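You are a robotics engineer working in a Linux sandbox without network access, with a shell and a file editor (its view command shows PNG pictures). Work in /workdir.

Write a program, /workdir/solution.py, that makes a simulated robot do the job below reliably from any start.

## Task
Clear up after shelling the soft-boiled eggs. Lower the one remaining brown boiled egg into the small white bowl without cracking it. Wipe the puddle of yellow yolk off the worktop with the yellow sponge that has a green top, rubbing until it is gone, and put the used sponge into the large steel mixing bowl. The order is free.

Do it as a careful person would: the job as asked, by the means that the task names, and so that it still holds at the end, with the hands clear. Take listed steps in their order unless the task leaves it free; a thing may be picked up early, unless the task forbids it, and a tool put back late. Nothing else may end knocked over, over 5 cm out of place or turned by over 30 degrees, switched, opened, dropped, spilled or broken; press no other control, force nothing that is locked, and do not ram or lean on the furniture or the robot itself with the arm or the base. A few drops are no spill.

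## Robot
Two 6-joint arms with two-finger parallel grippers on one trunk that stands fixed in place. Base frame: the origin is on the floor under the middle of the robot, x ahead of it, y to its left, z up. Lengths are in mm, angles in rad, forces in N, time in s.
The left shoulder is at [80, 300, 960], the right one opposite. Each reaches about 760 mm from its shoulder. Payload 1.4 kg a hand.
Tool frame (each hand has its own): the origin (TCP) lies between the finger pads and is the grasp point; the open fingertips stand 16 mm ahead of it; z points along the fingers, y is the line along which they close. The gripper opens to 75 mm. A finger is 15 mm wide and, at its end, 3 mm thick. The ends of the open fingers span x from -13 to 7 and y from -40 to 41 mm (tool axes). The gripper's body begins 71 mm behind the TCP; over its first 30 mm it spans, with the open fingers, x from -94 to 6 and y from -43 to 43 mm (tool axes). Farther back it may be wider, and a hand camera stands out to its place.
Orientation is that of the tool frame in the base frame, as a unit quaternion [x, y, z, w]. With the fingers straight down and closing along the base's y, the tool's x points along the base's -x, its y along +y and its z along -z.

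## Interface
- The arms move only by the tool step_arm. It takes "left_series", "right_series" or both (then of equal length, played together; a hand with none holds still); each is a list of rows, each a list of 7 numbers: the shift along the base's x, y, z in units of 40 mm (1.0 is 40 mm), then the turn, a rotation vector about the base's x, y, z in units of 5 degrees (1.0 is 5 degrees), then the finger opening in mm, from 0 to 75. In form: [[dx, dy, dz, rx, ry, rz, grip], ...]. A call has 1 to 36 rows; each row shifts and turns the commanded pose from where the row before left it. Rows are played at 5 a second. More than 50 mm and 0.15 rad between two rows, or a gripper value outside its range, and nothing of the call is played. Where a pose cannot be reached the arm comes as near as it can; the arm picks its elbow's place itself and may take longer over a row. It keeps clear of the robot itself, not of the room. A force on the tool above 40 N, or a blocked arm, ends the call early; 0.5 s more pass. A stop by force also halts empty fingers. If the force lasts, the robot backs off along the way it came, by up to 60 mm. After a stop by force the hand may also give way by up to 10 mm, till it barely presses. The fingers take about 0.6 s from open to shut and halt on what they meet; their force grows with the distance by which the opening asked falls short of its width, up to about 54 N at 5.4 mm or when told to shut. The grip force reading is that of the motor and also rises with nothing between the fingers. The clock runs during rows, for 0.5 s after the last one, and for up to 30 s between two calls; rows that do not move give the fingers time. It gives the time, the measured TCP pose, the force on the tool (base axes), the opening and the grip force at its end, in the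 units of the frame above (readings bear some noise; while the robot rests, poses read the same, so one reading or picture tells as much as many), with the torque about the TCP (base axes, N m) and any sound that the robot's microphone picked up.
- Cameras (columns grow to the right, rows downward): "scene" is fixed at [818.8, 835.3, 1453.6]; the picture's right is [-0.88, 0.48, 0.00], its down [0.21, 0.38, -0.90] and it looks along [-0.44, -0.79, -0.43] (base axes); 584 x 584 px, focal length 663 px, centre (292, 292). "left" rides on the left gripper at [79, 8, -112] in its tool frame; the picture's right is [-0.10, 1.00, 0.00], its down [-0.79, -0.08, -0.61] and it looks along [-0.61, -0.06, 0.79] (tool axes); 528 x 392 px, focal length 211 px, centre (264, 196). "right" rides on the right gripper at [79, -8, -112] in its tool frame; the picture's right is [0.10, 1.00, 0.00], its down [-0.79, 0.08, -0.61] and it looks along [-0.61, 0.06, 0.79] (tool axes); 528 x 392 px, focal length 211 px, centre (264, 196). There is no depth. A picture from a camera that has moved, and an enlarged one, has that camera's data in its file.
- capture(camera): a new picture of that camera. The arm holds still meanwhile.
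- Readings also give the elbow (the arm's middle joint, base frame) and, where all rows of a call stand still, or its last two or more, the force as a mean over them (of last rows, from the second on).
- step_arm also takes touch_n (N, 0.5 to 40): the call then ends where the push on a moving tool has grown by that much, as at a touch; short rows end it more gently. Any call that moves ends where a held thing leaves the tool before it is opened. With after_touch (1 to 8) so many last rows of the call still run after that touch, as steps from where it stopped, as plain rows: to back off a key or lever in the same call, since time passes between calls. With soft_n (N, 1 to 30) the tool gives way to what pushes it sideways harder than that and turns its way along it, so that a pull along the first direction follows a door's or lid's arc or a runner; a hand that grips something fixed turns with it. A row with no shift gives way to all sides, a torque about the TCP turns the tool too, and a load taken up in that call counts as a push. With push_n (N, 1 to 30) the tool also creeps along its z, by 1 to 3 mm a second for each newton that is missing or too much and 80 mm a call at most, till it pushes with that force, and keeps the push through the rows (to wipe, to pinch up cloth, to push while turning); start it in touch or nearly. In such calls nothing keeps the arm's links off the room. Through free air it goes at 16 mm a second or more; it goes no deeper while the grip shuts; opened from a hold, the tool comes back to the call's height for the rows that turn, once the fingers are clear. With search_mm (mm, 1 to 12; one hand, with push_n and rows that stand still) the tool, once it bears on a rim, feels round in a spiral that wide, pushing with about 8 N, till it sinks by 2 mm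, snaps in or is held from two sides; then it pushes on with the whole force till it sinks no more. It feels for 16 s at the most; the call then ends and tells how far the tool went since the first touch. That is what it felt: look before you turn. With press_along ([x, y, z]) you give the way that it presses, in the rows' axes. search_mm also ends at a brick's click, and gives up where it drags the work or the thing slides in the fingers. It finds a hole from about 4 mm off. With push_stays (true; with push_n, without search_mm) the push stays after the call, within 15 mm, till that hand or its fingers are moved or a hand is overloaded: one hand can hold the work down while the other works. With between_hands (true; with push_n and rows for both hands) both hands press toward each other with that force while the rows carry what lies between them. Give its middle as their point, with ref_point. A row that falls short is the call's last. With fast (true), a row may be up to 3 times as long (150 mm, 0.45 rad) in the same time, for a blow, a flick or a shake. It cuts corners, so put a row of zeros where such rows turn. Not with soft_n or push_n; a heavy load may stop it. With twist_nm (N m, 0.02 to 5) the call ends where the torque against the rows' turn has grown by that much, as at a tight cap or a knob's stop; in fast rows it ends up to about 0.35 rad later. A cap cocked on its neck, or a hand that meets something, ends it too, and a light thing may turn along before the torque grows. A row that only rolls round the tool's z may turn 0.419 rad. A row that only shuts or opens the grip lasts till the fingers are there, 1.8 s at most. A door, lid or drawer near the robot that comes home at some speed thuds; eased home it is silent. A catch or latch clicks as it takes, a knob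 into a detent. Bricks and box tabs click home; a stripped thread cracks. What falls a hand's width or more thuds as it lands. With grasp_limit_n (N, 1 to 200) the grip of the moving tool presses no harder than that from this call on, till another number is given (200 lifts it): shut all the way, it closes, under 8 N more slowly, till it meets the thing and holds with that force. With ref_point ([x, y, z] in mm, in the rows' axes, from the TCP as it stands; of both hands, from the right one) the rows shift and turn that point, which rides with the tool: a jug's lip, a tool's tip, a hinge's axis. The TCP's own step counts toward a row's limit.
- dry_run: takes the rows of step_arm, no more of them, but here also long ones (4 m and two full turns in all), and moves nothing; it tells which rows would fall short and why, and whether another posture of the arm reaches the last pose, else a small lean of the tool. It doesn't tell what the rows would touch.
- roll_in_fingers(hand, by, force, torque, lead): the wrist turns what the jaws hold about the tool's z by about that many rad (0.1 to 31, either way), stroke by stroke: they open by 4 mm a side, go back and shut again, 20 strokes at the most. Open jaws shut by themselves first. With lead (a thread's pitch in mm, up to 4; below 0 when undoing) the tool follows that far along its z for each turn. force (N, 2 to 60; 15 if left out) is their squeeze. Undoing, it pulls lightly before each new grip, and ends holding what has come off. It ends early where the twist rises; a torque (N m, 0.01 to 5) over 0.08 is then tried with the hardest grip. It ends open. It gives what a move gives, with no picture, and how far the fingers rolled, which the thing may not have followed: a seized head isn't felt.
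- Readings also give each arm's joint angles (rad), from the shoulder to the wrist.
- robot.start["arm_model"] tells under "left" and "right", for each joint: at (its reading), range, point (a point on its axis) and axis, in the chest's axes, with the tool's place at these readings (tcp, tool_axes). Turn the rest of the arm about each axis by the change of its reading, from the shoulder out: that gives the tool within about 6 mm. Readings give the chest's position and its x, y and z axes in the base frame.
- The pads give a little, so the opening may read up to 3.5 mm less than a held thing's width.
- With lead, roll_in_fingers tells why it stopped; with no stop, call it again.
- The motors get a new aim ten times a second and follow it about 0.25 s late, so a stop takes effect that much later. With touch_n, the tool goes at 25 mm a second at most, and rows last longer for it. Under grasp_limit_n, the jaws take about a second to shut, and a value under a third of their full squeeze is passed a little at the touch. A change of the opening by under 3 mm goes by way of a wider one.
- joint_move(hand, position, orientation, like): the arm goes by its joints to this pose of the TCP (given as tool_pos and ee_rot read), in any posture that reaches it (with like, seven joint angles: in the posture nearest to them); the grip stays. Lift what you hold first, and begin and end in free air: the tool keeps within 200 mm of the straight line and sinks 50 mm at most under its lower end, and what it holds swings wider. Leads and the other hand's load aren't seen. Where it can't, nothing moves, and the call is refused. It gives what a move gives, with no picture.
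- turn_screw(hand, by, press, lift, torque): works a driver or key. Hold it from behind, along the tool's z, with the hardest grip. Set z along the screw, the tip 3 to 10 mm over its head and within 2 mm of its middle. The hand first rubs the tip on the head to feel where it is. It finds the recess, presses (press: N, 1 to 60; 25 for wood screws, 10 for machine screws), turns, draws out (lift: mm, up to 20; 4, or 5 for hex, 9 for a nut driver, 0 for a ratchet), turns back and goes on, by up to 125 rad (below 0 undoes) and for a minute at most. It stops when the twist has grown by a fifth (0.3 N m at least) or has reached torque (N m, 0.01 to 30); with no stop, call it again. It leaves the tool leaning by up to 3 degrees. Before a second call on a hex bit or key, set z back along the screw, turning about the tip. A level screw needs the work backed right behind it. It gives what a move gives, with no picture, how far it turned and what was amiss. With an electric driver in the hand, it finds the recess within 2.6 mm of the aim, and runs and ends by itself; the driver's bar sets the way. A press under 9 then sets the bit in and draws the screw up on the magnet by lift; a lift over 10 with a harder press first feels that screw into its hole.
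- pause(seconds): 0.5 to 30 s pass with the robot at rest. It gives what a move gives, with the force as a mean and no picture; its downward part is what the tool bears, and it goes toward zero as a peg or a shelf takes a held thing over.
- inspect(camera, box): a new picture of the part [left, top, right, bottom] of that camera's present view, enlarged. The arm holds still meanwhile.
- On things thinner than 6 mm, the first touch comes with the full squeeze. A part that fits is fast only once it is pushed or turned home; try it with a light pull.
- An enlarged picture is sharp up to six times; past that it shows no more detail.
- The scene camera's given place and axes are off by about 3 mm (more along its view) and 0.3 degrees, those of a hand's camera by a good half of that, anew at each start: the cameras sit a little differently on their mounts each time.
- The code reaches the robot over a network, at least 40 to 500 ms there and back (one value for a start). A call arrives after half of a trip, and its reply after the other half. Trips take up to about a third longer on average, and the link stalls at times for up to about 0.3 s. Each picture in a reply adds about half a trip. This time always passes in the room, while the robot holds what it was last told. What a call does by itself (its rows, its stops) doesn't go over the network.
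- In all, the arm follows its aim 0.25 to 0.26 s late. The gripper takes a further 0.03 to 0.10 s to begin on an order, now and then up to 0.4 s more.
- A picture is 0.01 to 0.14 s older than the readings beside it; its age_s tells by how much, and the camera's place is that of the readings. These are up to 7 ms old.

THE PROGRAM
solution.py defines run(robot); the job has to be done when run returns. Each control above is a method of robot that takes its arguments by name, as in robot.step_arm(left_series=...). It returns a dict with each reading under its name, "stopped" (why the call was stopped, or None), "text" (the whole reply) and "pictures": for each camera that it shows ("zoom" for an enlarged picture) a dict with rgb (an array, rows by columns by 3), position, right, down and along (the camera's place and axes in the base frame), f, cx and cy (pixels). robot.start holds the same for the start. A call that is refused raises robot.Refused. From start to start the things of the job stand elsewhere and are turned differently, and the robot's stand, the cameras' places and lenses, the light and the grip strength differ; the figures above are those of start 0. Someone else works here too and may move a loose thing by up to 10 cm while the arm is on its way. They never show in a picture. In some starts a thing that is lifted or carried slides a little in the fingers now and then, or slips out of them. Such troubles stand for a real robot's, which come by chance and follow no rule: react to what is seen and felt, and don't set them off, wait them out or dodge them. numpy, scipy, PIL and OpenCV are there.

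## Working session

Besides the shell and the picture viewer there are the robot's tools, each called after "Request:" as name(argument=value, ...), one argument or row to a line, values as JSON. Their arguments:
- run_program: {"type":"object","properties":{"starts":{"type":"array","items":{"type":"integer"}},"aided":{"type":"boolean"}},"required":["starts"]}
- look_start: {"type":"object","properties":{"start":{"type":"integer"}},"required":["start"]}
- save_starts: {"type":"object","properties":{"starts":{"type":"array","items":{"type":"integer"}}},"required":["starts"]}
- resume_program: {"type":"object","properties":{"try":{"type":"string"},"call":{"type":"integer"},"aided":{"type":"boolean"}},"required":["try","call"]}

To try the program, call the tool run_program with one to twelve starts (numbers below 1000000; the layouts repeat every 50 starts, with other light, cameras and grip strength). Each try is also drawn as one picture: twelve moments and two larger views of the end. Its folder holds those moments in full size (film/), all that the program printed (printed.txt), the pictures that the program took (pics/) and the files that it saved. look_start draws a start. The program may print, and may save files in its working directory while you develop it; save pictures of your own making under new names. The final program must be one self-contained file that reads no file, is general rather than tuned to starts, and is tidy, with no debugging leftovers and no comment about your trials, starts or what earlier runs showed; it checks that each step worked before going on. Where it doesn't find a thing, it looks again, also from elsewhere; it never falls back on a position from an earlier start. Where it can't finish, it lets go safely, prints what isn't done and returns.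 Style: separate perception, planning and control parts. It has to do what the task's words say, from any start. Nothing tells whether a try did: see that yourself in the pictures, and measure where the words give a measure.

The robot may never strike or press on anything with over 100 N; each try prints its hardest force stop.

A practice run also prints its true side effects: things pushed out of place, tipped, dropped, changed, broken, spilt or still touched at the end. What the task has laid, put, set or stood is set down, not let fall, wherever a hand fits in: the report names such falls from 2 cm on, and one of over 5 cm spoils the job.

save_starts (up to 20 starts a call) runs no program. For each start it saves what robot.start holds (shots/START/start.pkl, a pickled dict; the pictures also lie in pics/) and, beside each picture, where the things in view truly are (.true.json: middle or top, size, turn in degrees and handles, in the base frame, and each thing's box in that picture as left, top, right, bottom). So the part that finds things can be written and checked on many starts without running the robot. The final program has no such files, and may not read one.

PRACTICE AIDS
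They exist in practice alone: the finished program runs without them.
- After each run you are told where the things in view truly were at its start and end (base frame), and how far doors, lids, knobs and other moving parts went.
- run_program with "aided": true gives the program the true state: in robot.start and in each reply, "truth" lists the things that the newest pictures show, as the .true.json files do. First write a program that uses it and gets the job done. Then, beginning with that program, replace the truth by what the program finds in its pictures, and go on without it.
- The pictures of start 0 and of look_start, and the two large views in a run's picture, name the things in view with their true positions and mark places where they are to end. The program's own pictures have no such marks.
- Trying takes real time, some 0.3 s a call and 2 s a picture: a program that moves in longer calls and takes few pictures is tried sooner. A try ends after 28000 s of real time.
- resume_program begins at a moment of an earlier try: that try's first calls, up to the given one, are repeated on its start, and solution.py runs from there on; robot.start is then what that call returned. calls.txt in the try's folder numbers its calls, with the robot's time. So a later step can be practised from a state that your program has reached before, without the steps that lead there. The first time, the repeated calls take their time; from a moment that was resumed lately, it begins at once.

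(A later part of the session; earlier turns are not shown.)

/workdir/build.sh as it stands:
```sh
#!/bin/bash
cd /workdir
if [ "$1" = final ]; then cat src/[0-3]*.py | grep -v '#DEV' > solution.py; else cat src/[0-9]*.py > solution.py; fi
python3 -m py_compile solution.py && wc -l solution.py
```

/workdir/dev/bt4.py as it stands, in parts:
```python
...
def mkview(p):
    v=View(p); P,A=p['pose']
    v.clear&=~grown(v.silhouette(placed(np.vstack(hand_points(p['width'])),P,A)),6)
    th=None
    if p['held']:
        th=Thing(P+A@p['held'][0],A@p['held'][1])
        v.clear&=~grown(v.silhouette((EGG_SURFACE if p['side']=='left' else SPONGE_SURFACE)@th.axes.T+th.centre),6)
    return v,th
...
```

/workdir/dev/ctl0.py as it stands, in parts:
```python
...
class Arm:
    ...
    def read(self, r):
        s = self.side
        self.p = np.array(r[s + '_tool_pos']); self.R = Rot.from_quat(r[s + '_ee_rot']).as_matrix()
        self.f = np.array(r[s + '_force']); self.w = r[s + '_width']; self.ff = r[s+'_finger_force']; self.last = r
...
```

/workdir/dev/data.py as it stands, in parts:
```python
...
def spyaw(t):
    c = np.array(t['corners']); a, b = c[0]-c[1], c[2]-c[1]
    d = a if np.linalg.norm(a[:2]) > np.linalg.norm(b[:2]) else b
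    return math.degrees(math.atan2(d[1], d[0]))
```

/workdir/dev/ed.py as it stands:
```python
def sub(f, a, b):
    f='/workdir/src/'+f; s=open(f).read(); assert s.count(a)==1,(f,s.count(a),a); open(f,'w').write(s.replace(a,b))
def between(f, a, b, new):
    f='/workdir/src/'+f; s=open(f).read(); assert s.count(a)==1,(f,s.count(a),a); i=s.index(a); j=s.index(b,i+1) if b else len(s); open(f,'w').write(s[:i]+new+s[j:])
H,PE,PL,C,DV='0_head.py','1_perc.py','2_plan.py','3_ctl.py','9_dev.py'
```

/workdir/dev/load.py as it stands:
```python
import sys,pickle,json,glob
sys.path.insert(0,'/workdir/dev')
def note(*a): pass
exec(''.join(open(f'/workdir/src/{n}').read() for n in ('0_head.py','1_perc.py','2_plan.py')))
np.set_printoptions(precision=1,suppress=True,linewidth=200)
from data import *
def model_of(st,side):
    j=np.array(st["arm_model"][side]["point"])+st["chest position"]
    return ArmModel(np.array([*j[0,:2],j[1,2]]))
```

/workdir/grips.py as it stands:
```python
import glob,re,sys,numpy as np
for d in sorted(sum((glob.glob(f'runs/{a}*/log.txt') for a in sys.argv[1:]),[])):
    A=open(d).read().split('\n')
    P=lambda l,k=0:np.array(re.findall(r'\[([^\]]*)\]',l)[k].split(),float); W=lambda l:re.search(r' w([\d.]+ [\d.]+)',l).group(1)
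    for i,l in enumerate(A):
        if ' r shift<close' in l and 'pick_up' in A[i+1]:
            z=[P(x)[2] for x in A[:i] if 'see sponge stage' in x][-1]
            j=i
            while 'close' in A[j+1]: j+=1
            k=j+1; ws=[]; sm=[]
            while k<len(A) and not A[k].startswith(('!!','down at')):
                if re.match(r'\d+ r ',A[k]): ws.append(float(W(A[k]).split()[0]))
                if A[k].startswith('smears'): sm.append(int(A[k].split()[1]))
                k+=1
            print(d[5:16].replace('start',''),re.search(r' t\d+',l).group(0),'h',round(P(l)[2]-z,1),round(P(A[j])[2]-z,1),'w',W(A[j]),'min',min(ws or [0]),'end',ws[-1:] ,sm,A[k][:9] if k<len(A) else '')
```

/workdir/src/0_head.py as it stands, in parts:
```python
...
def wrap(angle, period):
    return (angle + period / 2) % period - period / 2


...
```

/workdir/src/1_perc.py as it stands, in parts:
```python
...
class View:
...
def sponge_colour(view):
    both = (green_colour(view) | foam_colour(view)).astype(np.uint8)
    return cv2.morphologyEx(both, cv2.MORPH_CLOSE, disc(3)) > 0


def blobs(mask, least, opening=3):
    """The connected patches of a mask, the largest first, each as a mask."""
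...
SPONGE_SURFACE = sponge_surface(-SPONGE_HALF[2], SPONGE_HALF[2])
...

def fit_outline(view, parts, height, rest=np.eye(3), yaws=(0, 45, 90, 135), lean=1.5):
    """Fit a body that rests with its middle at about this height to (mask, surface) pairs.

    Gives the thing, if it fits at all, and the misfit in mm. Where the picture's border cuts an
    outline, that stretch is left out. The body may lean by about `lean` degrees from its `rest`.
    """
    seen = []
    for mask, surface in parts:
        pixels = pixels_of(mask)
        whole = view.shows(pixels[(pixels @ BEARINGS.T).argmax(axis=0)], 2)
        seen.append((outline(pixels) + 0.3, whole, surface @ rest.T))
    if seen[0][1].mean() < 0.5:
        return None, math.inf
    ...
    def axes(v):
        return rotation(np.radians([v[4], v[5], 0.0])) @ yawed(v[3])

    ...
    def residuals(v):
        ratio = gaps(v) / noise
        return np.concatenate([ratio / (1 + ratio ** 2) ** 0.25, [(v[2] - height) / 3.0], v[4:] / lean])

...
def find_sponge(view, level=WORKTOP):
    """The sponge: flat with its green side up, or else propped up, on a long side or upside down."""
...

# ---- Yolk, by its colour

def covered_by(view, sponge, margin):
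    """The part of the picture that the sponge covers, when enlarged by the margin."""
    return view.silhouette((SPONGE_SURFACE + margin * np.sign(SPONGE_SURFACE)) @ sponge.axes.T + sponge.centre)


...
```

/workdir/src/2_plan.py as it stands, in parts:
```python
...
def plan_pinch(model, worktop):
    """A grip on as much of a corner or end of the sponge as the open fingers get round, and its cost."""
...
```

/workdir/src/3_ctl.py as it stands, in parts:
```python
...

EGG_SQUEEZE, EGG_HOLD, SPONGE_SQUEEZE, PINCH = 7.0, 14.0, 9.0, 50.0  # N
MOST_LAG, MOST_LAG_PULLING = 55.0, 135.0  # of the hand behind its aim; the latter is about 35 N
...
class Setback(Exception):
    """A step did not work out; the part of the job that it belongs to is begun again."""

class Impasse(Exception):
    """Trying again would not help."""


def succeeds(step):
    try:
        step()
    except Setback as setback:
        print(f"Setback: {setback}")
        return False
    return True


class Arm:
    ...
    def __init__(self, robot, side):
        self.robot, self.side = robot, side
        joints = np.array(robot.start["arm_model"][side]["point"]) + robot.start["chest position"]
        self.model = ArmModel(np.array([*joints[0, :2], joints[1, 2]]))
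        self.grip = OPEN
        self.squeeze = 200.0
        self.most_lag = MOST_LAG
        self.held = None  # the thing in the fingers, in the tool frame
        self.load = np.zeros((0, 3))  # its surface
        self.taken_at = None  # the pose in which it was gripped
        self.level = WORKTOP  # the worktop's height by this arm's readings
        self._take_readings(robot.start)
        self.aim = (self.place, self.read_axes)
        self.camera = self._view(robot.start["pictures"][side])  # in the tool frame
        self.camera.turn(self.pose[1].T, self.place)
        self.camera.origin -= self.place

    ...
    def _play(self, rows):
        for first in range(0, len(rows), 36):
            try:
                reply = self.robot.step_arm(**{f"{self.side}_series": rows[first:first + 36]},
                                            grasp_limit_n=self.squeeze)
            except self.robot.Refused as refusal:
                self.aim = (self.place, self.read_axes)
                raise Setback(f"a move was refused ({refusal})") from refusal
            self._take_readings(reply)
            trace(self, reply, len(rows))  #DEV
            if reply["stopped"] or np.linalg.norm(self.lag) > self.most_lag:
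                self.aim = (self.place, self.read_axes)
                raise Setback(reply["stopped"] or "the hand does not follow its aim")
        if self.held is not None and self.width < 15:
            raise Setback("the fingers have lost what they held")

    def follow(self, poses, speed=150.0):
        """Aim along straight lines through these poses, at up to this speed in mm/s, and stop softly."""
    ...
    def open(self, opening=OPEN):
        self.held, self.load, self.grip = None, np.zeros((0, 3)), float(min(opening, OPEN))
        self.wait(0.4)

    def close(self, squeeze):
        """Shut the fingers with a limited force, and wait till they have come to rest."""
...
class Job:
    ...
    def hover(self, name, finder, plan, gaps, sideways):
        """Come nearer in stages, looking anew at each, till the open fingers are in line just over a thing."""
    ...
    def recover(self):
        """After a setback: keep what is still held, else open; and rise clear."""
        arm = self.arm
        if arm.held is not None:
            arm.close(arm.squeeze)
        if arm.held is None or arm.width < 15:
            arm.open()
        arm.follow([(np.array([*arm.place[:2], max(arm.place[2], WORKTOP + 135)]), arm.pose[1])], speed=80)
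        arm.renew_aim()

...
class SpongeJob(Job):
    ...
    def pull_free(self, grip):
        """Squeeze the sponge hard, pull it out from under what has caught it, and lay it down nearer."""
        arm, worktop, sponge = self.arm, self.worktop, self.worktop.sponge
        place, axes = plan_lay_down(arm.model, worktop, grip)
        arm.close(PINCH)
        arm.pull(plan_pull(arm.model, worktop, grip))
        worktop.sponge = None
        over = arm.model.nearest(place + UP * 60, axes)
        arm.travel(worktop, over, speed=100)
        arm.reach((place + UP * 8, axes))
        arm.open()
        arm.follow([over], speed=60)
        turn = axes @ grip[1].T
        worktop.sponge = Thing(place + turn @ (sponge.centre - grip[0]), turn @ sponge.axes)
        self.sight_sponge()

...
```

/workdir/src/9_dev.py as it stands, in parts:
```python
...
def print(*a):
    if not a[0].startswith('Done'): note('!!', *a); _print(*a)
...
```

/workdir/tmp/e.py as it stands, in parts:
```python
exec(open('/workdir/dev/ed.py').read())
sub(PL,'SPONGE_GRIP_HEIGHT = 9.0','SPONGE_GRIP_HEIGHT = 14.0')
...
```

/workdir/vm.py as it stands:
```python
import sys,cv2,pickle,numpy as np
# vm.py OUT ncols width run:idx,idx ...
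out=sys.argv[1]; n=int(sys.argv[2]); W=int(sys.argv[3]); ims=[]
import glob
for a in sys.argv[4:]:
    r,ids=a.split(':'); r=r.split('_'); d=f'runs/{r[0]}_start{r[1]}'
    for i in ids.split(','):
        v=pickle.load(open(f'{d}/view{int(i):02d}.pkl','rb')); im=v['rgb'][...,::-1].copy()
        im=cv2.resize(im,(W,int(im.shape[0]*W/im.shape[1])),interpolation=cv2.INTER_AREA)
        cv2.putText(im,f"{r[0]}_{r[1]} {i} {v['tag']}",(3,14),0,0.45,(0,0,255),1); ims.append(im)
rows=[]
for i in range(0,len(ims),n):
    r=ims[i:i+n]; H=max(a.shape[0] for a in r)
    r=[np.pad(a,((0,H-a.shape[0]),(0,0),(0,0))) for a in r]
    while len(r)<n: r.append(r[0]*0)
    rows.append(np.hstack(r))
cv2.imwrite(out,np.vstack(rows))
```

```bash
cd /workdir && python3 - <<'E'
exec(open('dev/ed.py').read())
sub(PE,'''yaws=(0, 45, 90, 135), lean=1.5):''','''yaws=(0, 45, 90, 135), lean=1.5, turn=math.inf):''')
sub(PE,'''The body may lean by about `lean` degrees from its `rest`.''','''The body may `lean` and `turn` from its `rest` by about so many degrees.''')
sub(PE,'''[(v[2] - height) / 3.0], v[4:] / lean])''','''[(v[2] - height) / 3.0, v[3] / turn], v[4:] / lean])''')
sub(PE,'''# ---- Yolk, by its colour
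''','''def find_caught_sponge(view, known):
    """The sponge, taken to be turned as is known: seen from low down, its outline does not tell."""
    fits = [fit_outline(view, [(mask, SPONGE_SURFACE)], known.centre[2], known.axes, yaws=(0,), lean=1.0, turn=0.5)
            for mask in blobs(sponge_colour(view), 120) if (mask & covered_by(view, known, 0)).any()]
    return min(fits, key=lambda fit: fit[1], default=(None, math.inf))[0]


# ---- Yolk, by its colour
''')
sub(C,'''class Impasse(Exception):''','''class Overload(Setback):
    """The hand met more force than it may exert."""


class Impasse(Exception):''')
sub(C,'''            if reply["stopped"] or np.linalg.norm(self.lag) > self.most_lag:
                self.aim = (self.place, self.read_axes)
                raise Setback(reply["stopped"] or "the hand does not follow its aim")
''','''            strained = np.linalg.norm(self.lag) > self.most_lag
            if reply["stopped"] or strained:
                self.aim = (self.place, self.read_axes)
                reason = reply["stopped"] or "a force holds the hand back"
                raise (Overload if "force" in reason else Setback)(reason)
''')
sub(C,'''        except Setback as setback:
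            if self.width < 1:
                raise
            succeeds(lambda: self.follow([start], speed=50))
            raise Impasse("the load is stuck fast") from setback
''','''        except Overload as overload:
            succeeds(lambda: self.follow([start], speed=50))
            raise Impasse("the load is stuck fast") from overload
''')
sub(C,'''        arm = self.arm
        grip = self.hover("sponge", find_sponge, lambda: plan_pinch(arm.model, self.worktop)[0], gaps=(75, 45), sideways=3.0)
''','''        arm, known = self.arm, self.worktop.sponge
        grip = self.hover("sponge", lambda view, _: find_caught_sponge(view, known),
                          lambda: plan_pinch(arm.model, self.worktop)[0], gaps=(75, 45), sideways=2.0)
''')
sub(C,'''        arm.close(PINCH)
''','''        arm.close(PINCH)
        arm.squeeze = FULL_SQUEEZE
''')
sub(C,'''EGG_SQUEEZE, EGG_HOLD, SPONGE_SQUEEZE, PINCH = 7.0, 14.0, 9.0, 50.0  # N''','''EGG_SQUEEZE, EGG_HOLD, SPONGE_SQUEEZE, PINCH, FULL_SQUEEZE = 7.0, 14.0, 9.0, 50.0, 200.0  # N''')
sub(C,'''self.squeeze = 200.0''','''self.squeeze = FULL_SQUEEZE''')
E
cat > dev/ct.py <<'E'
import sys; RUNS=sys.argv[1:]; sys.argv[1]='none'
exec(open('/workdir/dev/bt4.py').read())
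for r in RUNS:
    out=[]; known=None
    for f in sorted(glob.glob(f'runs/{r}/view*.pkl'),key=lambda f:int(f.split('view')[1][:-4]))[:60]:
        p=pickle.load(open(f,'rb'))
        if p['side']!='right' or p['held']: continue
        v,_=mkview(p); t=p['truth']['sponge']
        if p['tag']=='sight_sponge': known=s=find_sponge(v); out.append('\nS')
        elif p['tag']=='hover': s=find_caught_sponge(v,known)
        else: continue
        out.append('--' if s is None else '%d,%d,%d;%d;l%d'%(*np.round(s.centre-t['centre']),round(wrap(s.yaw-spyaw(t),180)),np.degrees(np.arccos(s.axes[2,2]))))
    print(r,' | '.join(out))
E
python3 dev/ct.py 027_start24 027_start39
```

```text
027_start24 
S | 2,5,-1;1;l3 | 
S | 4,4,-1;2;l2 | 
S | 4,1,-1;-2;l3 | 1,4,0;-2;l4 | 2,4,0;-2;l3 | 3,1,0;-2;l3 | 3,0,1;-2;l3 | 
S | 5,1,-1;1;l6 | 
S | 10,4,-6;3;l3 | 
S | 4,1,-1;0;l6 | 2,4,1;0;l7 | 2,1,1;0;l6 | 5,3,-2;0;l7 | 3,2,-1;0;l7 | 3,4,-1;0;l7 | 2,4,-1;0;l6 | 4,1,0;0;l6 | 3,4,0;0;l7 | 2,4,1;0;l6 | 2,1,-1;0;l7 | 3,4,0;0;l7 | 
S | 5,2,-1;-1;l6 | 
S | 10,4,-7;1;l3 | 
S | 4,1,-1;-1;l6 | 2,4,1;-1;l6 | 2,0,0;-1;l6 | 2,4,1;-1;l6 | 3,1,-1;-1;l6 | 2,4,1;-1;l6 | 3,1,-1;-1;l6 | 3,2,-1;-1;l6 | 3,4,-1;-1;l6 | 2,4,-1;-1;l5 | 2,1,1;-1;l6 | 2,4,-1;-1;l6 | 
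S | 3,1,0;0;l6 | 
S | 6,5,-3;2;l4 | 
S | 6,1,-2;1;l6 | 2,2,1;1;l7
027_start39 
S | 2,-2,2;3;l17 | 
S | -2,8,2;79;l16 | 
S | 1,2,1;3;l17 | 2,-2,2;3;l17 | -2,1,2;3;l16 | 2,-2,2;3;l17 | -1,0,2;3;l16 | 2,-1,2;3;l17 | -2,1,2;3;l16 | 1,-2,2;3;l17 | -2,1,2;3;l17 | 1,-2,3;3;l17 | -2,1,2;3;l16 | 2,-2,2;3;l17 | 
S | 1,1,1;3;l17 | 
S | 1,1,1;6;l17 | 
S | 2,1,0;1;l16 | 3,-2,2;1;l16 | -1,0,2;1;l16 | -1,-2,2;1;l17 | 4,-2,2;1;l16 | -2,-3,2;1;l16 | 3,-2,1;1;l16 | -1,-2,2;1;l16 | 3,-2,1;1;l16 | -2,-1,2;1;l16 | 3,-2,1;1;l16 | 0,0,2;1;l16 | 
S | 2,-3,1;2;l17 | 
S | 0,7,0;82;l15 | 
S | 2,1,1;2;l16 | 3,-2,2;2;l16 | -1,0,1;2;l16 | 2,-2,2;2;l16 | -1,0,1;2;l16 | 3,-2,2;2;l16 | 0,0,1;2;l16 | -2,1,1;1;l17 | 3,-2,1;2;l16 | -2,-2,2;2;l16 | 2,-3,1;2;l16 | -1,-1,2;2;l16 | 
S | 2,-2,2;2;l17 | 
S | 0,7,0;81;l15 | 
S | 2,1,1;2;l16 | 2,-2,2;2;l16 | -1,0,1;2;l16 | 2,-2,2;2;l16 | 0,0,1;2;l16 | 1,-3,2;2;l16 | -1,1,1;1;l16
```

```bash
cd /workdir && python3 grips.py 027 017 | cut -c1-260; grep -n "view.*wipe" runs/027_start27/log.txt | awk '{print $3}' | tr '\n' ','; echo; grep -n "view.*wipe" runs/027_start31/log.txt | awk '{print $3}' | tr '\n' ','
```

```text
017_13  t42 h 15.1 19.0 w 35.9 5.3 min 20.8 end [20.8] [] !! Setbac
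017_13  t41 h 3.4 2.5 w 50.2 5.3 min 22.7 end [22.7] [] !! Setbac
017_13  t42 h 9.1 9.1 w 45.4 5.8 min 16.2 end [16.2] [] !! Setbac
017_18  t32 h 13.9 15.4 w 44.9 5.7 min 38.7 end [39.0] [2816, 0] down at [
017_19  t48 h 14.7 17.4 w 44.0 6.0 min 39.6 end [39.6] [2803, 0] down at [
017_20  t50 h 15.5 17.6 w 38.1 5.2 min 35.1 end [35.4] [3419, 0] down at [
017_21  t29 h 15.0 15.7 w 42.2 5.6 min 37.2 end [37.5] [2760, 18, 32, 14, 19, 0] down at [
017_22  t45 h 15.9 19.1 w 37.4 6.2 min 37.4 end [37.4] [2882, 0] down at [
017_23  t38 h 13.5 16.3 w 42.4 4.9 min 39.4 end [39.6] [3767, 2552, 613, 430, 23, 0] down at [
017_25  t35 h 14.9 16.8 w 42.4 5.8 min 41.3 end [41.4] [2820, 358, 0] down at [
017_26  t40 h 14.3 17.2 w 36.5 5.3 min 36.5 end [36.8] [2716, 220, 0] down at [
027_27  t29 h 16.4 17.5 w 43.2 5.3 min 38.5 end [38.7] [2992, 3430, 1446, 495, 357, 248, 100, 0] down at [
027_28  t28 h 14.4 15.8 w 42.6 6.3 min 39.7 end [39.9] [2527, 74, 0] down at [
027_29  t29 h 16.5 17.2 w 40.0 5.7 min 36.8 end [37.2] [2705, 732, 0] down at [
027_30  t44 h 13.4 15.2 w 41.7 5.0 min 38.6 end [39.0] [2657, 0] down at [
027_31  t51 h 17.6 24.1 w 31.4 5.9 min 45.2 end [45.2] [4840, 1113, 63, 41, 48, 38, 21, 0] down at [
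027_31  t50 h 11.0 11.8 w 45.2 5.6 min 45.2 end [45.2] [4840, 1113, 63, 41, 48, 38, 21, 0] down at [
027_32  t29 h 16.3 17.4 w 40.0 5.6 min 37.0 end [37.2] [2942, 21, 0] down at [
027_33  t44 h 13.8 15.1 w 42.9 5.5 min 38.2 end [38.2] [2918, 1036, 85, 0] down at [
027_34  t42 h 15.0 17.5 w 40.6 6.0 min 37.4 end [37.7] [2462, 45, 0] down at [
15,16,17,18,19,20,21,22,
15,16,17,18,19,20,21,22,
```

```bash
cd /workdir && python3 vm.py m.png 4 360 027_27:15,16,17,18,19,20,21,22 027_31:15,16,17,18,19,20,21,22; cp solution.py /tmp/exp.py; ./build.sh; python3 -c "import ast;ast.parse(open('solution.py').read())"
```

```text
1729 solution.py
```

View /workdir/m.png

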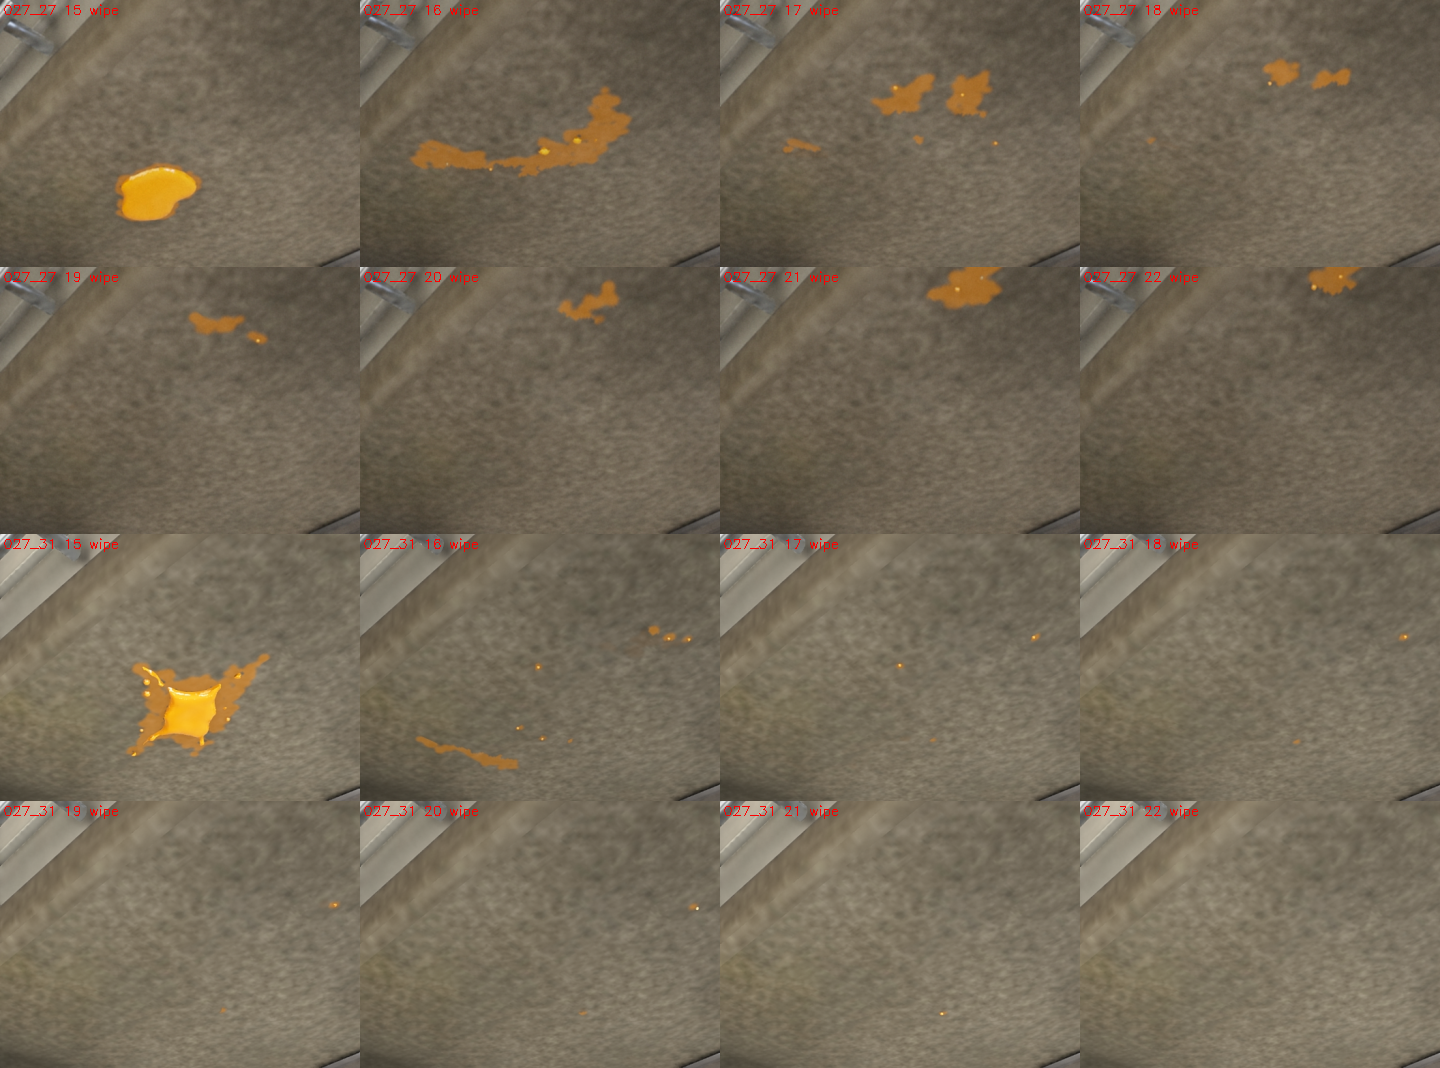

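```bash
cd /workdir && grep -n -E "^yolk|mismatch|smears|rub|touch_down|close<pick|stand_by" runs/027_start27/log.txt | grep -v " l " | cut -c1-165 | sed -n 1,90p
```

```text
67:yolk [408.3 -12.  900. ] [402.3  -3.9 900. ]
88:80 r wait<close<pick_up 2 [ 362.5 -137.7  941.2] h-10 t28 lag [ 0  1 -3] F3 w43.2 5.3 | [ 363 -147  917] y-10 933.0 tool [10 -9 22] 
89:81 r wait<close<pick_up 2 [ 362.6 -137.6  941.2] h-10 t28 lag [ 0  1 -3] F3 w43.2 5.3 | [ 363 -147  917] y-10 933.0 tool [10 -9 22] 
91:86 r travel<stand_by 11 [ 400.4 -154.2  987.2] h41 t28 lag [1 0 0] F5 w38.5 6.2 | [ 400 -161  960] y41 978.0 tool [17 -5 22] 
95:mismatch [407.5 -35.8 900. ] [0. 0. 0.]
97:smears 2992 seen 1.00
98:94 r travel<rub 7 [410.  -37.5 983.9] h41 t29 lag [ 1  2 -2] F7 w38.5 5.6 | [413 -51 955] y41 974.0 tool [ 20 -12  22] 
99:97 r reach<rub 9 [412.4 -34.  943.9] h41 t29 lag [  0   0 -10] F4 w38.5 6.7 | [415 -48 917] y41 934.0 tool [ 19 -12  20] 
100:98 r shift<touch_down 4 [413.5 -33.6 939. ] h41 t30 lag [ -3  -2 -15] F5 w38.7 7.6 | [416 -47 916] y41 933.0 tool [ 18 -12  16] 
101:99 r shift<touch_down 1 [413.4 -33.3 938.2] h41 t31 lag [ -4  -3 -16] F7 w38.7 8.1 | [416 -47 916] y40 933.0 tool [ 17 -12  16] 
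102:106 r rub<wipe 30 [409.4 -37.2 970.6] h41 t28 lag [2 1 0] F4 w38.5 6.2 | [412 -50 942] y41 960.0 tool [ 19 -12  22] 
103:108 r rub<wipe 8 [419.2 -47.8 937.8] h41 t30 lag [ -1  -3 -18] F9 w38.7 7.4 | [420 -60 916] y41 933.0 tool [ 17 -10  15] 
104:114 r rub<wipe 28 [415.6 -50.5 970.5] h41 t28 lag [3 0 0] F3 w38.5 5.7 | [418 -63 942] y42 960.0 tool [ 19 -11  22] 
105:117 r rub<wipe 9 [401.4 -23.7 938.8] h41 t30 lag [ -1   0 -19] F8 w38.7 7.6 | [404 -38 916] y41 933.0 tool [ 18 -12  16] 
106:123 r rub<wipe 28 [398.8 -27.  969.4] h41 t28 lag [2 3 1] F5 w38.5 5.9 | [402 -40 941] y41 959.0 tool [ 19 -12  22] 
107:126 r rub<wipe 9 [420.7 -57.6 936.6] h41 t30 lag [  0  -2 -16] F8 w38.7 7.7 | [421 -70 916] y40 933.0 tool [ 17 -10  14] 
108:133 r rub<wipe 32 [418.5 -59.7 969.9] h41 t28 lag [2 0 0] F8 w38.5 6.1 | [421 -72 941] y41 960.0 tool [ 19 -11  22] 
109:136 r rub<wipe 10 [396.2 -17.7 938. ] h41 t30 lag [ -1   0 -18] F7 w38.7 7.8 | [400 -33 916] y41 933.0 tool [ 17 -14  16] 
110:142 r rub<wipe 30 [392.9 -21.4 968.1] h41 t28 lag [2 4 2] F7 w38.5 5.9 | [397 -35 939] y42 958.0 tool [ 19 -13  23] 
111:145 r rub<wipe 9 [414.4 -43.8 938. ] h41 t30 lag [ -1  -1 -18] F7 w38.7 8.2 | [416 -56 916] y41 933.0 tool [ 17 -10  16] 
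112:152 r rub<wipe 30 [410.6 -46.5 970. ] h41 t28 lag [3 2 0] F5 w38.5 5.9 | [414 -59 941] y41 960.0 tool [ 19 -12  23] 
113:154 r travel<stand_by 7 [ 403.3 -154.3  985.6] h41 t28 lag [-1  0  1] F5 w38.5 5.7 | [ 403 -161  958] y41 976.0 tool [17 -5 22] 
115:smears 3430 seen 1.00
116:157 r travel<rub 10 [401.9   6.5 983.7] h41 t28 lag [ 1  4 -2] F5 w38.5 5.5 | [407  -8 955] y42 973.0 tool [ 19 -14  22] 
117:160 r reach<rub 8 [404.1  11.1 943.9] h41 t29 lag [  0   3 -10] F4 w38.5 6.2 | [409  -4 917] y41 934.0 tool [ 18 -15  20] 
118:161 r shift<touch_down 4 [404.5  12.  939.1] h41 t30 lag [ -2   0 -15] F8 w38.7 7.2 | [409  -4 916] y41 933.0 tool [ 18 -15  16] 
119:162 r shift<touch_down 1 [404.6  12.4 938.5] h41 t30 lag [ -3  -1 -17] F7 w38.7 7.6 | [409  -4 916] y41 933.0 tool [ 18 -15  16] 
120:169 r rub<wipe 32 [400.7   7.3 970.4] h41 t28 lag [2 3 0] F4 w38.5 5.7 | [405  -7 941] y42 960.0 tool [ 19 -14  23] 
121:172 r rub<wipe 11 [365.3 -31.3 936.9] h41 t30 lag [  1  -1 -16] F9 w38.7 8.2 | [367 -45 916] y41 933.0 tool [ 17 -12  14] 
122:179 r rub<wipe 30 [363.5 -35.3 968.2] h41 t28 lag [2 3 2] F3 w38.5 6.1 | [367 -48 939] y41 958.0 tool [ 19 -12  23] 
123:182 r rub<wipe 12 [404.3  40.9 938.9] h41 t30 lag [ -2   0 -18] F8 w38.7 7.2 | [410  25 916] y41 933.0 tool [ 17 -16  17] 
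124:189 r rub<wipe 32 [400.8  37.6 972.2] h41 t28 lag [ 2  4 -2] F8 w38.5 5.9 | [407  23 943] y41 962.0 tool [ 18 -15  23] 
125:192 r rub<wipe 11 [399.1 -15.3 936.8] h41 t30 lag [ -1   0 -16] F8 w38.7 7.5 | [401 -29 916] y40 933.0 tool [ 17 -12  14] 
126:199 r rub<wipe 30 [396.3 -18.5 969.6] h41 t28 lag [2 3 1] F5 w38.5 5.9 | [399 -31 941] y41 960.0 tool [ 19 -11  22] 
127:202 r rub<wipe 11 [399.6  46.8 939.1] h41 t30 lag [ -2   1 -19] F7 w38.7 7.5 | [405  31 916] y41 933.0 tool [ 17 -16  17] 
128:209 r rub<wipe 31 [395.9  43.6 971.6] h41 t28 lag [ 1  4 -1] F5 w38.5 5.7 | [402  28 942] y41 961.0 tool [ 19 -16  23] 
129:212 r rub<wipe 13 [352.  -34.5 936. ] h41 t30 lag [  0   0 -15] F8 w39.0 7.7 | [355 -49 916] y40 933.0 tool [ 16 -13  14] 
130:218 r rub<wipe 28 [349.4 -37.4 966.6] h41 t28 lag [2 3 4] F3 w38.5 5.9 | [353 -51 938] y41 957.0 tool [ 19 -13  22] 
131:221 r travel<stand_by 8 [ 400.3 -156.6  983.3] h41 t28 lag [2 2 4] F2 w38.5 6.0 | [ 400 -163  956] y41 975.0 tool [17 -5 22] 
133:smears 1446 seen 1.00
134:224 r travel<rub 12 [373.8  43.4 982.6] h41 t28 lag [ 1  6 -1] F5 w38.5 6.1 | [381  28 953] y41 972.0 tool [ 18 -16  24] 
135:227 r reach<rub 8 [377.8  50.7 944.8] h41 t29 lag [ -2   4 -10] F3 w38.5 6.6 | [384  34 917] y41 934.0 tool [ 19 -17  21] 
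136:228 r shift<touch_down 4 [378.2  51.6 939.8] h41 t30 lag [ -5   1 -15] F8 w38.7 7.5 | [385  35 916] y41 933.0 tool [ 17 -17  18] 
137:229 r shift<touch_down 1 [378.1  51.7 938.6] h41 t30 lag [ -5   1 -16] F8 w38.7 7.4 | [385  35 916] y41 933.0 tool [ 16 -17  17] 
138:230 r shift<touch_down 1 [378.1  51.9 938.5] h41 t30 lag [ -5   0 -18] F8 w38.7 7.8 | [385  35 916] y41 933.0 tool [ 16 -18  16] 
139:236 r rub<wipe 28 [373.8  44.2 969.5] h41 t28 lag [1 5 1] F9 w38.5 5.8 | [380  29 940] y41 959.0 tool [ 19 -16  23] 
140:238 r rub<wipe 7 [380.5  43.4 938.1] h41 t30 lag [ -1   0 -18] F8 w38.7 7.8 | [385  28 916] y40 933.0 tool [ 17 -15  16] 
141:245 r rub<wipe 30 [378.5  37.6 969.6] h41 t28 lag [1 5 1] F5 w38.5 6.3 | [384  23 940] y41 959.0 tool [ 19 -15  23] 
142:248 r rub<wipe 13 [348.2 -34.9 936.7] h41 t30 lag [ -2   1 -16] F8 w38.7 7.8 | [351 -49 916] y40 933.0 tool [ 16 -13  14] 
143:256 r rub<wipe 32 [345.3 -38.7 967.2] h41 t28 lag [1 5 3] F4 w38.5 6.0 | [349 -52 938] y41 957.0 tool [ 19 -13  23] 
144:259 r rub<wipe 13 [372.   53.3 937.9] h41 t30 lag [ -3   2 -17] F9 w38.7 7.8 | [378  36 916] y40 933.0 tool [ 17 -17  16] 
145:266 r rub<wipe 30 [369.   49.4 971.3] h41 t28 lag [ 0  6 -1] F5 w38.5 5.8 | [375  34 942] y41 961.0 tool [ 19 -16  23] 
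146:268 r rub<wipe 9 [402.1  34.9 938.2] h41 t30 lag [  0   1 -18] F8 w38.7 7.9 | [406  20 916] y41 933.0 tool [ 17 -14  16] 
147:275 r rub<wipe 31 [399.9  30.9 971. ] h41 t28 lag [2 5 0] F5 w38.5 6.4 | [405  18 942] y41 960.0 tool [ 18 -13  23] 
148:279 r rub<wipe 13 [342.3 -30.5 936. ] h41 t30 lag [ -2   3 -16] F9 w39.0 8.1 | [345 -45 916] y40 933.0 tool [ 16 -13  14] 
149:285 r rub<wipe 30 [338.3 -33.7 963.6] h41 t27 lag [2 6 7] F3 w38.5 5.6 | [343 -48 935] y41 953.0 tool [ 18 -14  23] 
150:288 r travel<stand_by 8 [ 398.4 -158.8  982.3] h41 t28 lag [3 4 5] F2 w38.5 5.7 | [ 398 -165  955] y41 974.0 tool [17 -5 22] 
152:smears 495 seen 1.00
153:291 r travel<rub 12 [369.   52.5 982.2] h41 t29 lag [1 8 0] F7 w38.5 6.0 | [376  37 953] y42 971.0 tool [ 18 -16  23] 
154:294 r reach<rub 8 [369.9  63.4 944.9] h41 t29 lag [ 1  5 -9] F6 w38.5 6.6 | [378  47 917] y41 934.0 tool [ 18 -18  22] 
155:295 r shift<touch_down 4 [370.8  64.5 939.7] h41 t30 lag [ -2   2 -15] F6 w38.7 7.4 | [378  47 916] y41 933.0 tool [ 17 -18  17] 
156:296 r shift<touch_down 1 [371.2  64.5 939. ] h41 t30 lag [ -3   2 -16] F8 w38.7 8.2 | [378  47 916] y41 933.0 tool [ 17 -18  17] 
157:303 r rub<wipe 32 [367.3  54.8 971.4] h41 t28 lag [2 6 0] F5 w38.5 6.0 | [374  39 942] y41 960.0 tool [ 19 -16  23] 
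158:305 r rub<wipe 7 [365.1  63.  938.4] h41 t30 lag [ -1   4 -17] F8 w38.7 7.5 | [372  45 916] y40 933.0 tool [ 17 -18  16] 
159:312 r rub<wipe 31 [363.9  61.  971.2] h41 t29 lag [1 6 0] F7 w38.5 6.0 | [371  45 942] y41 961.0 tool [ 19 -17  23] 
160:315 r rub<wipe 8 [375.3  53.3 937.1] h41 t30 lag [  0   1 -16] F8 w39.0 8.2 | [380  38 916] y40 933.0 tool [ 16 -15  15] 
161:322 r rub<wipe 32 [373.1  48.2 971.8] h41 t29 lag [ 2  6 -1] F5 w38.5 5.7 | [380  33 942] y41 961.0 tool [ 18 -16  24] 
162:325 r rub<wipe 14 [338.2 -38.8 936.6] h41 t30 lag [ -1   3 -16] F8 w38.7 7.7 | [342 -53 916] y40 933.0 tool [ 16 -13  15] 
163:332 r rub<wipe 30 [335.6 -43.1 966.1] h41 t28 lag [2 7 5] F3 w38.5 6.4 | [339 -56 937] y42 956.0 tool [ 19 -12  23] 
164:336 r rub<wipe 14 [371.5  56.3 939. ] h41 t30 lag [ -2   4 -18] F8 w38.7 7.0 | [378  39 916] y41 933.0 tool [ 17 -18  17] 
165:343 r rub<wipe 32 [369.6  52.8 970.4] h41 t28 lag [0 8 1] F6 w38.5 6.4 | [376  38 941] y42 960.0 tool [ 18 -15  23] 
166:346 r rub<wipe 14 [334.1 -33.7 936.2] h41 t30 lag [ -2   4 -15] F9 w39.0 8.5 | [338 -48 916] y41 933.0 tool [ 16 -13  14] 
167:353 r rub<wipe 30 [330.3 -38.1 965.7] h41 t27 lag [2 8 5] F2 w38.5 6.0 | [335 -52 937] y41 956.0 tool [ 18 -14  23] 
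168:355 r travel<stand_by 8 [ 399.9 -161.2  987.3] h41 t29 lag [2 7 0] F5 w38.5 5.9 | [ 400 -167  960] y41 979.0 tool [16 -4 22] 
170:smears 357 seen 1.00
171:359 r travel<rub 13 [361.2  61.5 984. ] h41 t29 lag [ 1  8 -2] F5 w38.5 5.8 | [369  46 954] y41 973.0 tool [ 18 -17  24] 
172:362 r reach<rub 9 [363.5  70.3 944.4] h41 t29 lag [ -1   8 -11] F4 w38.5 6.3 | [372  53 917] y41 934.0 tool [ 18 -19  21] 
173:363 r shift<touch_down 4 [364.2  71.2 939.9] h41 t30 lag [ -3   5 -16] F8 w38.7 7.7 | [372  54 916] y40 933.0 tool [ 16 -18  18] 
174:364 r shift<touch_down 1 [364.4  71.3 939.1] h41 t30 lag [ -4   4 -17] F8 w38.7 7.6 | [372  54 916] y40 933.0 tool [ 16 -18  17] 
175:371 r rub<wipe 31 [361.6  61.8 971.8] h41 t28 lag [ 0  8 -1] F10 w38.5 6.6 | [369  46 942] y42 961.0 tool [ 18 -17  24] 
176:373 r rub<wipe 7 [368.7  60.3 939. ] h41 t30 lag [ -2   3 -18] F7 w38.7 7.3 | [374  45 916] y40 933.0 tool [ 17 -15  17] 
177:380 r rub<wipe 31 [367.4  54.5 971.3] h41 t28 lag [0 9 0] F7 w38.5 6.1 | [374  40 942] y42 961.0 tool [ 18 -15  24] 
178:382 r rub<wipe 8 [356.4  67.3 939.5] h41 t30 lag [ -3   6 -18] F7 w38.7 7.4 | [364  50 916] y41 933.0 tool [ 17 -18  17] 
179:389 r rub<wipe 30 [353.1  63.5 969.5] h41 t28 lag [ 1 10  2] F7 w38.5 6.4 | [362  48 940] y41 959.0 tool [ 17 -17  24] 
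180:391 r rub<wipe 7 [363.4  65.2 938.6] h41 t30 lag [ -1   5 -18] F8 w38.7 8.0 | [369  50 916] y41 933.0 tool [ 16 -15  17] 
181:398 r rub<wipe 32 [362.1  61.1 970.7] h41 t28 lag [0 9 0] F5 w38.5 6.0 | [369  46 941] y41 960.0 tool [ 18 -16  24] 
182:400 r rub<wipe 7 [368.   58.9 938.5] h41 t30 lag [ -1   5 -17] F8 w38.7 7.8 | [374  44 916] y41 933.0 tool [ 16 -15  17] 
183:407 r rub<wipe 31 [366.9  54.  971.1] h41 t28 lag [ 0 10  0] F5 w38.5 6.1 | [374  39 942] y41 960.0 tool [ 18 -16  23] 
184:410 r rub<wipe 8 [359.6  68.6 938.6] h41 t30 lag [ -3   7 -18] F8 w38.7 7.3 | [367  52 916] y41 933.0 tool [ 16 -17  17] 
185:417 r rub<wipe 31 [356.2  65.8 971.3] h41 t28 lag [ 0 10  0] F5 w38.5 5.9 | [364  50 942] y41 961.0 tool [ 18 -17  24] 
```

```bash
cd /workdir && f=""; for d in runs/014_* runs/017_* runs/027_*; do z=$(ls $d/pics/*zoom.png 2>/dev/null | sort -V | tail -1); [ -n "$z" ] && f="$f $z"; done; cat mp.py | head -20; python3 mp.py m.png 8 200 $f; echo $f | wc -w
```

```text
import sys,cv2,numpy as np
out=sys.argv[1]; n=int(sys.argv[2]); W=int(sys.argv[3]); ims=[]
for f in sys.argv[4:]:
    im=cv2.imread(f); im=cv2.resize(im,(W,int(im.shape[0]*W/im.shape[1])),interpolation=cv2.INTER_AREA)
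    cv2.putText(im,f.replace('runs/','').replace('/pics','')[-30:],(3,14),0,0.45,(0,0,255),1); ims.append(im)
rows=[]
for i in range(0,len(ims),n):
    r=ims[i:i+n]; H=max(a.shape[0] for a in r)
    r=[np.pad(a,((0,H-a.shape[0]),(0,0),(0,0))) for a in r]
    while len(r)<n: r.append(r[0]*0)
    rows.append(np.hstack(r))
cv2.imwrite(out,np.vstack(rows))
30
```

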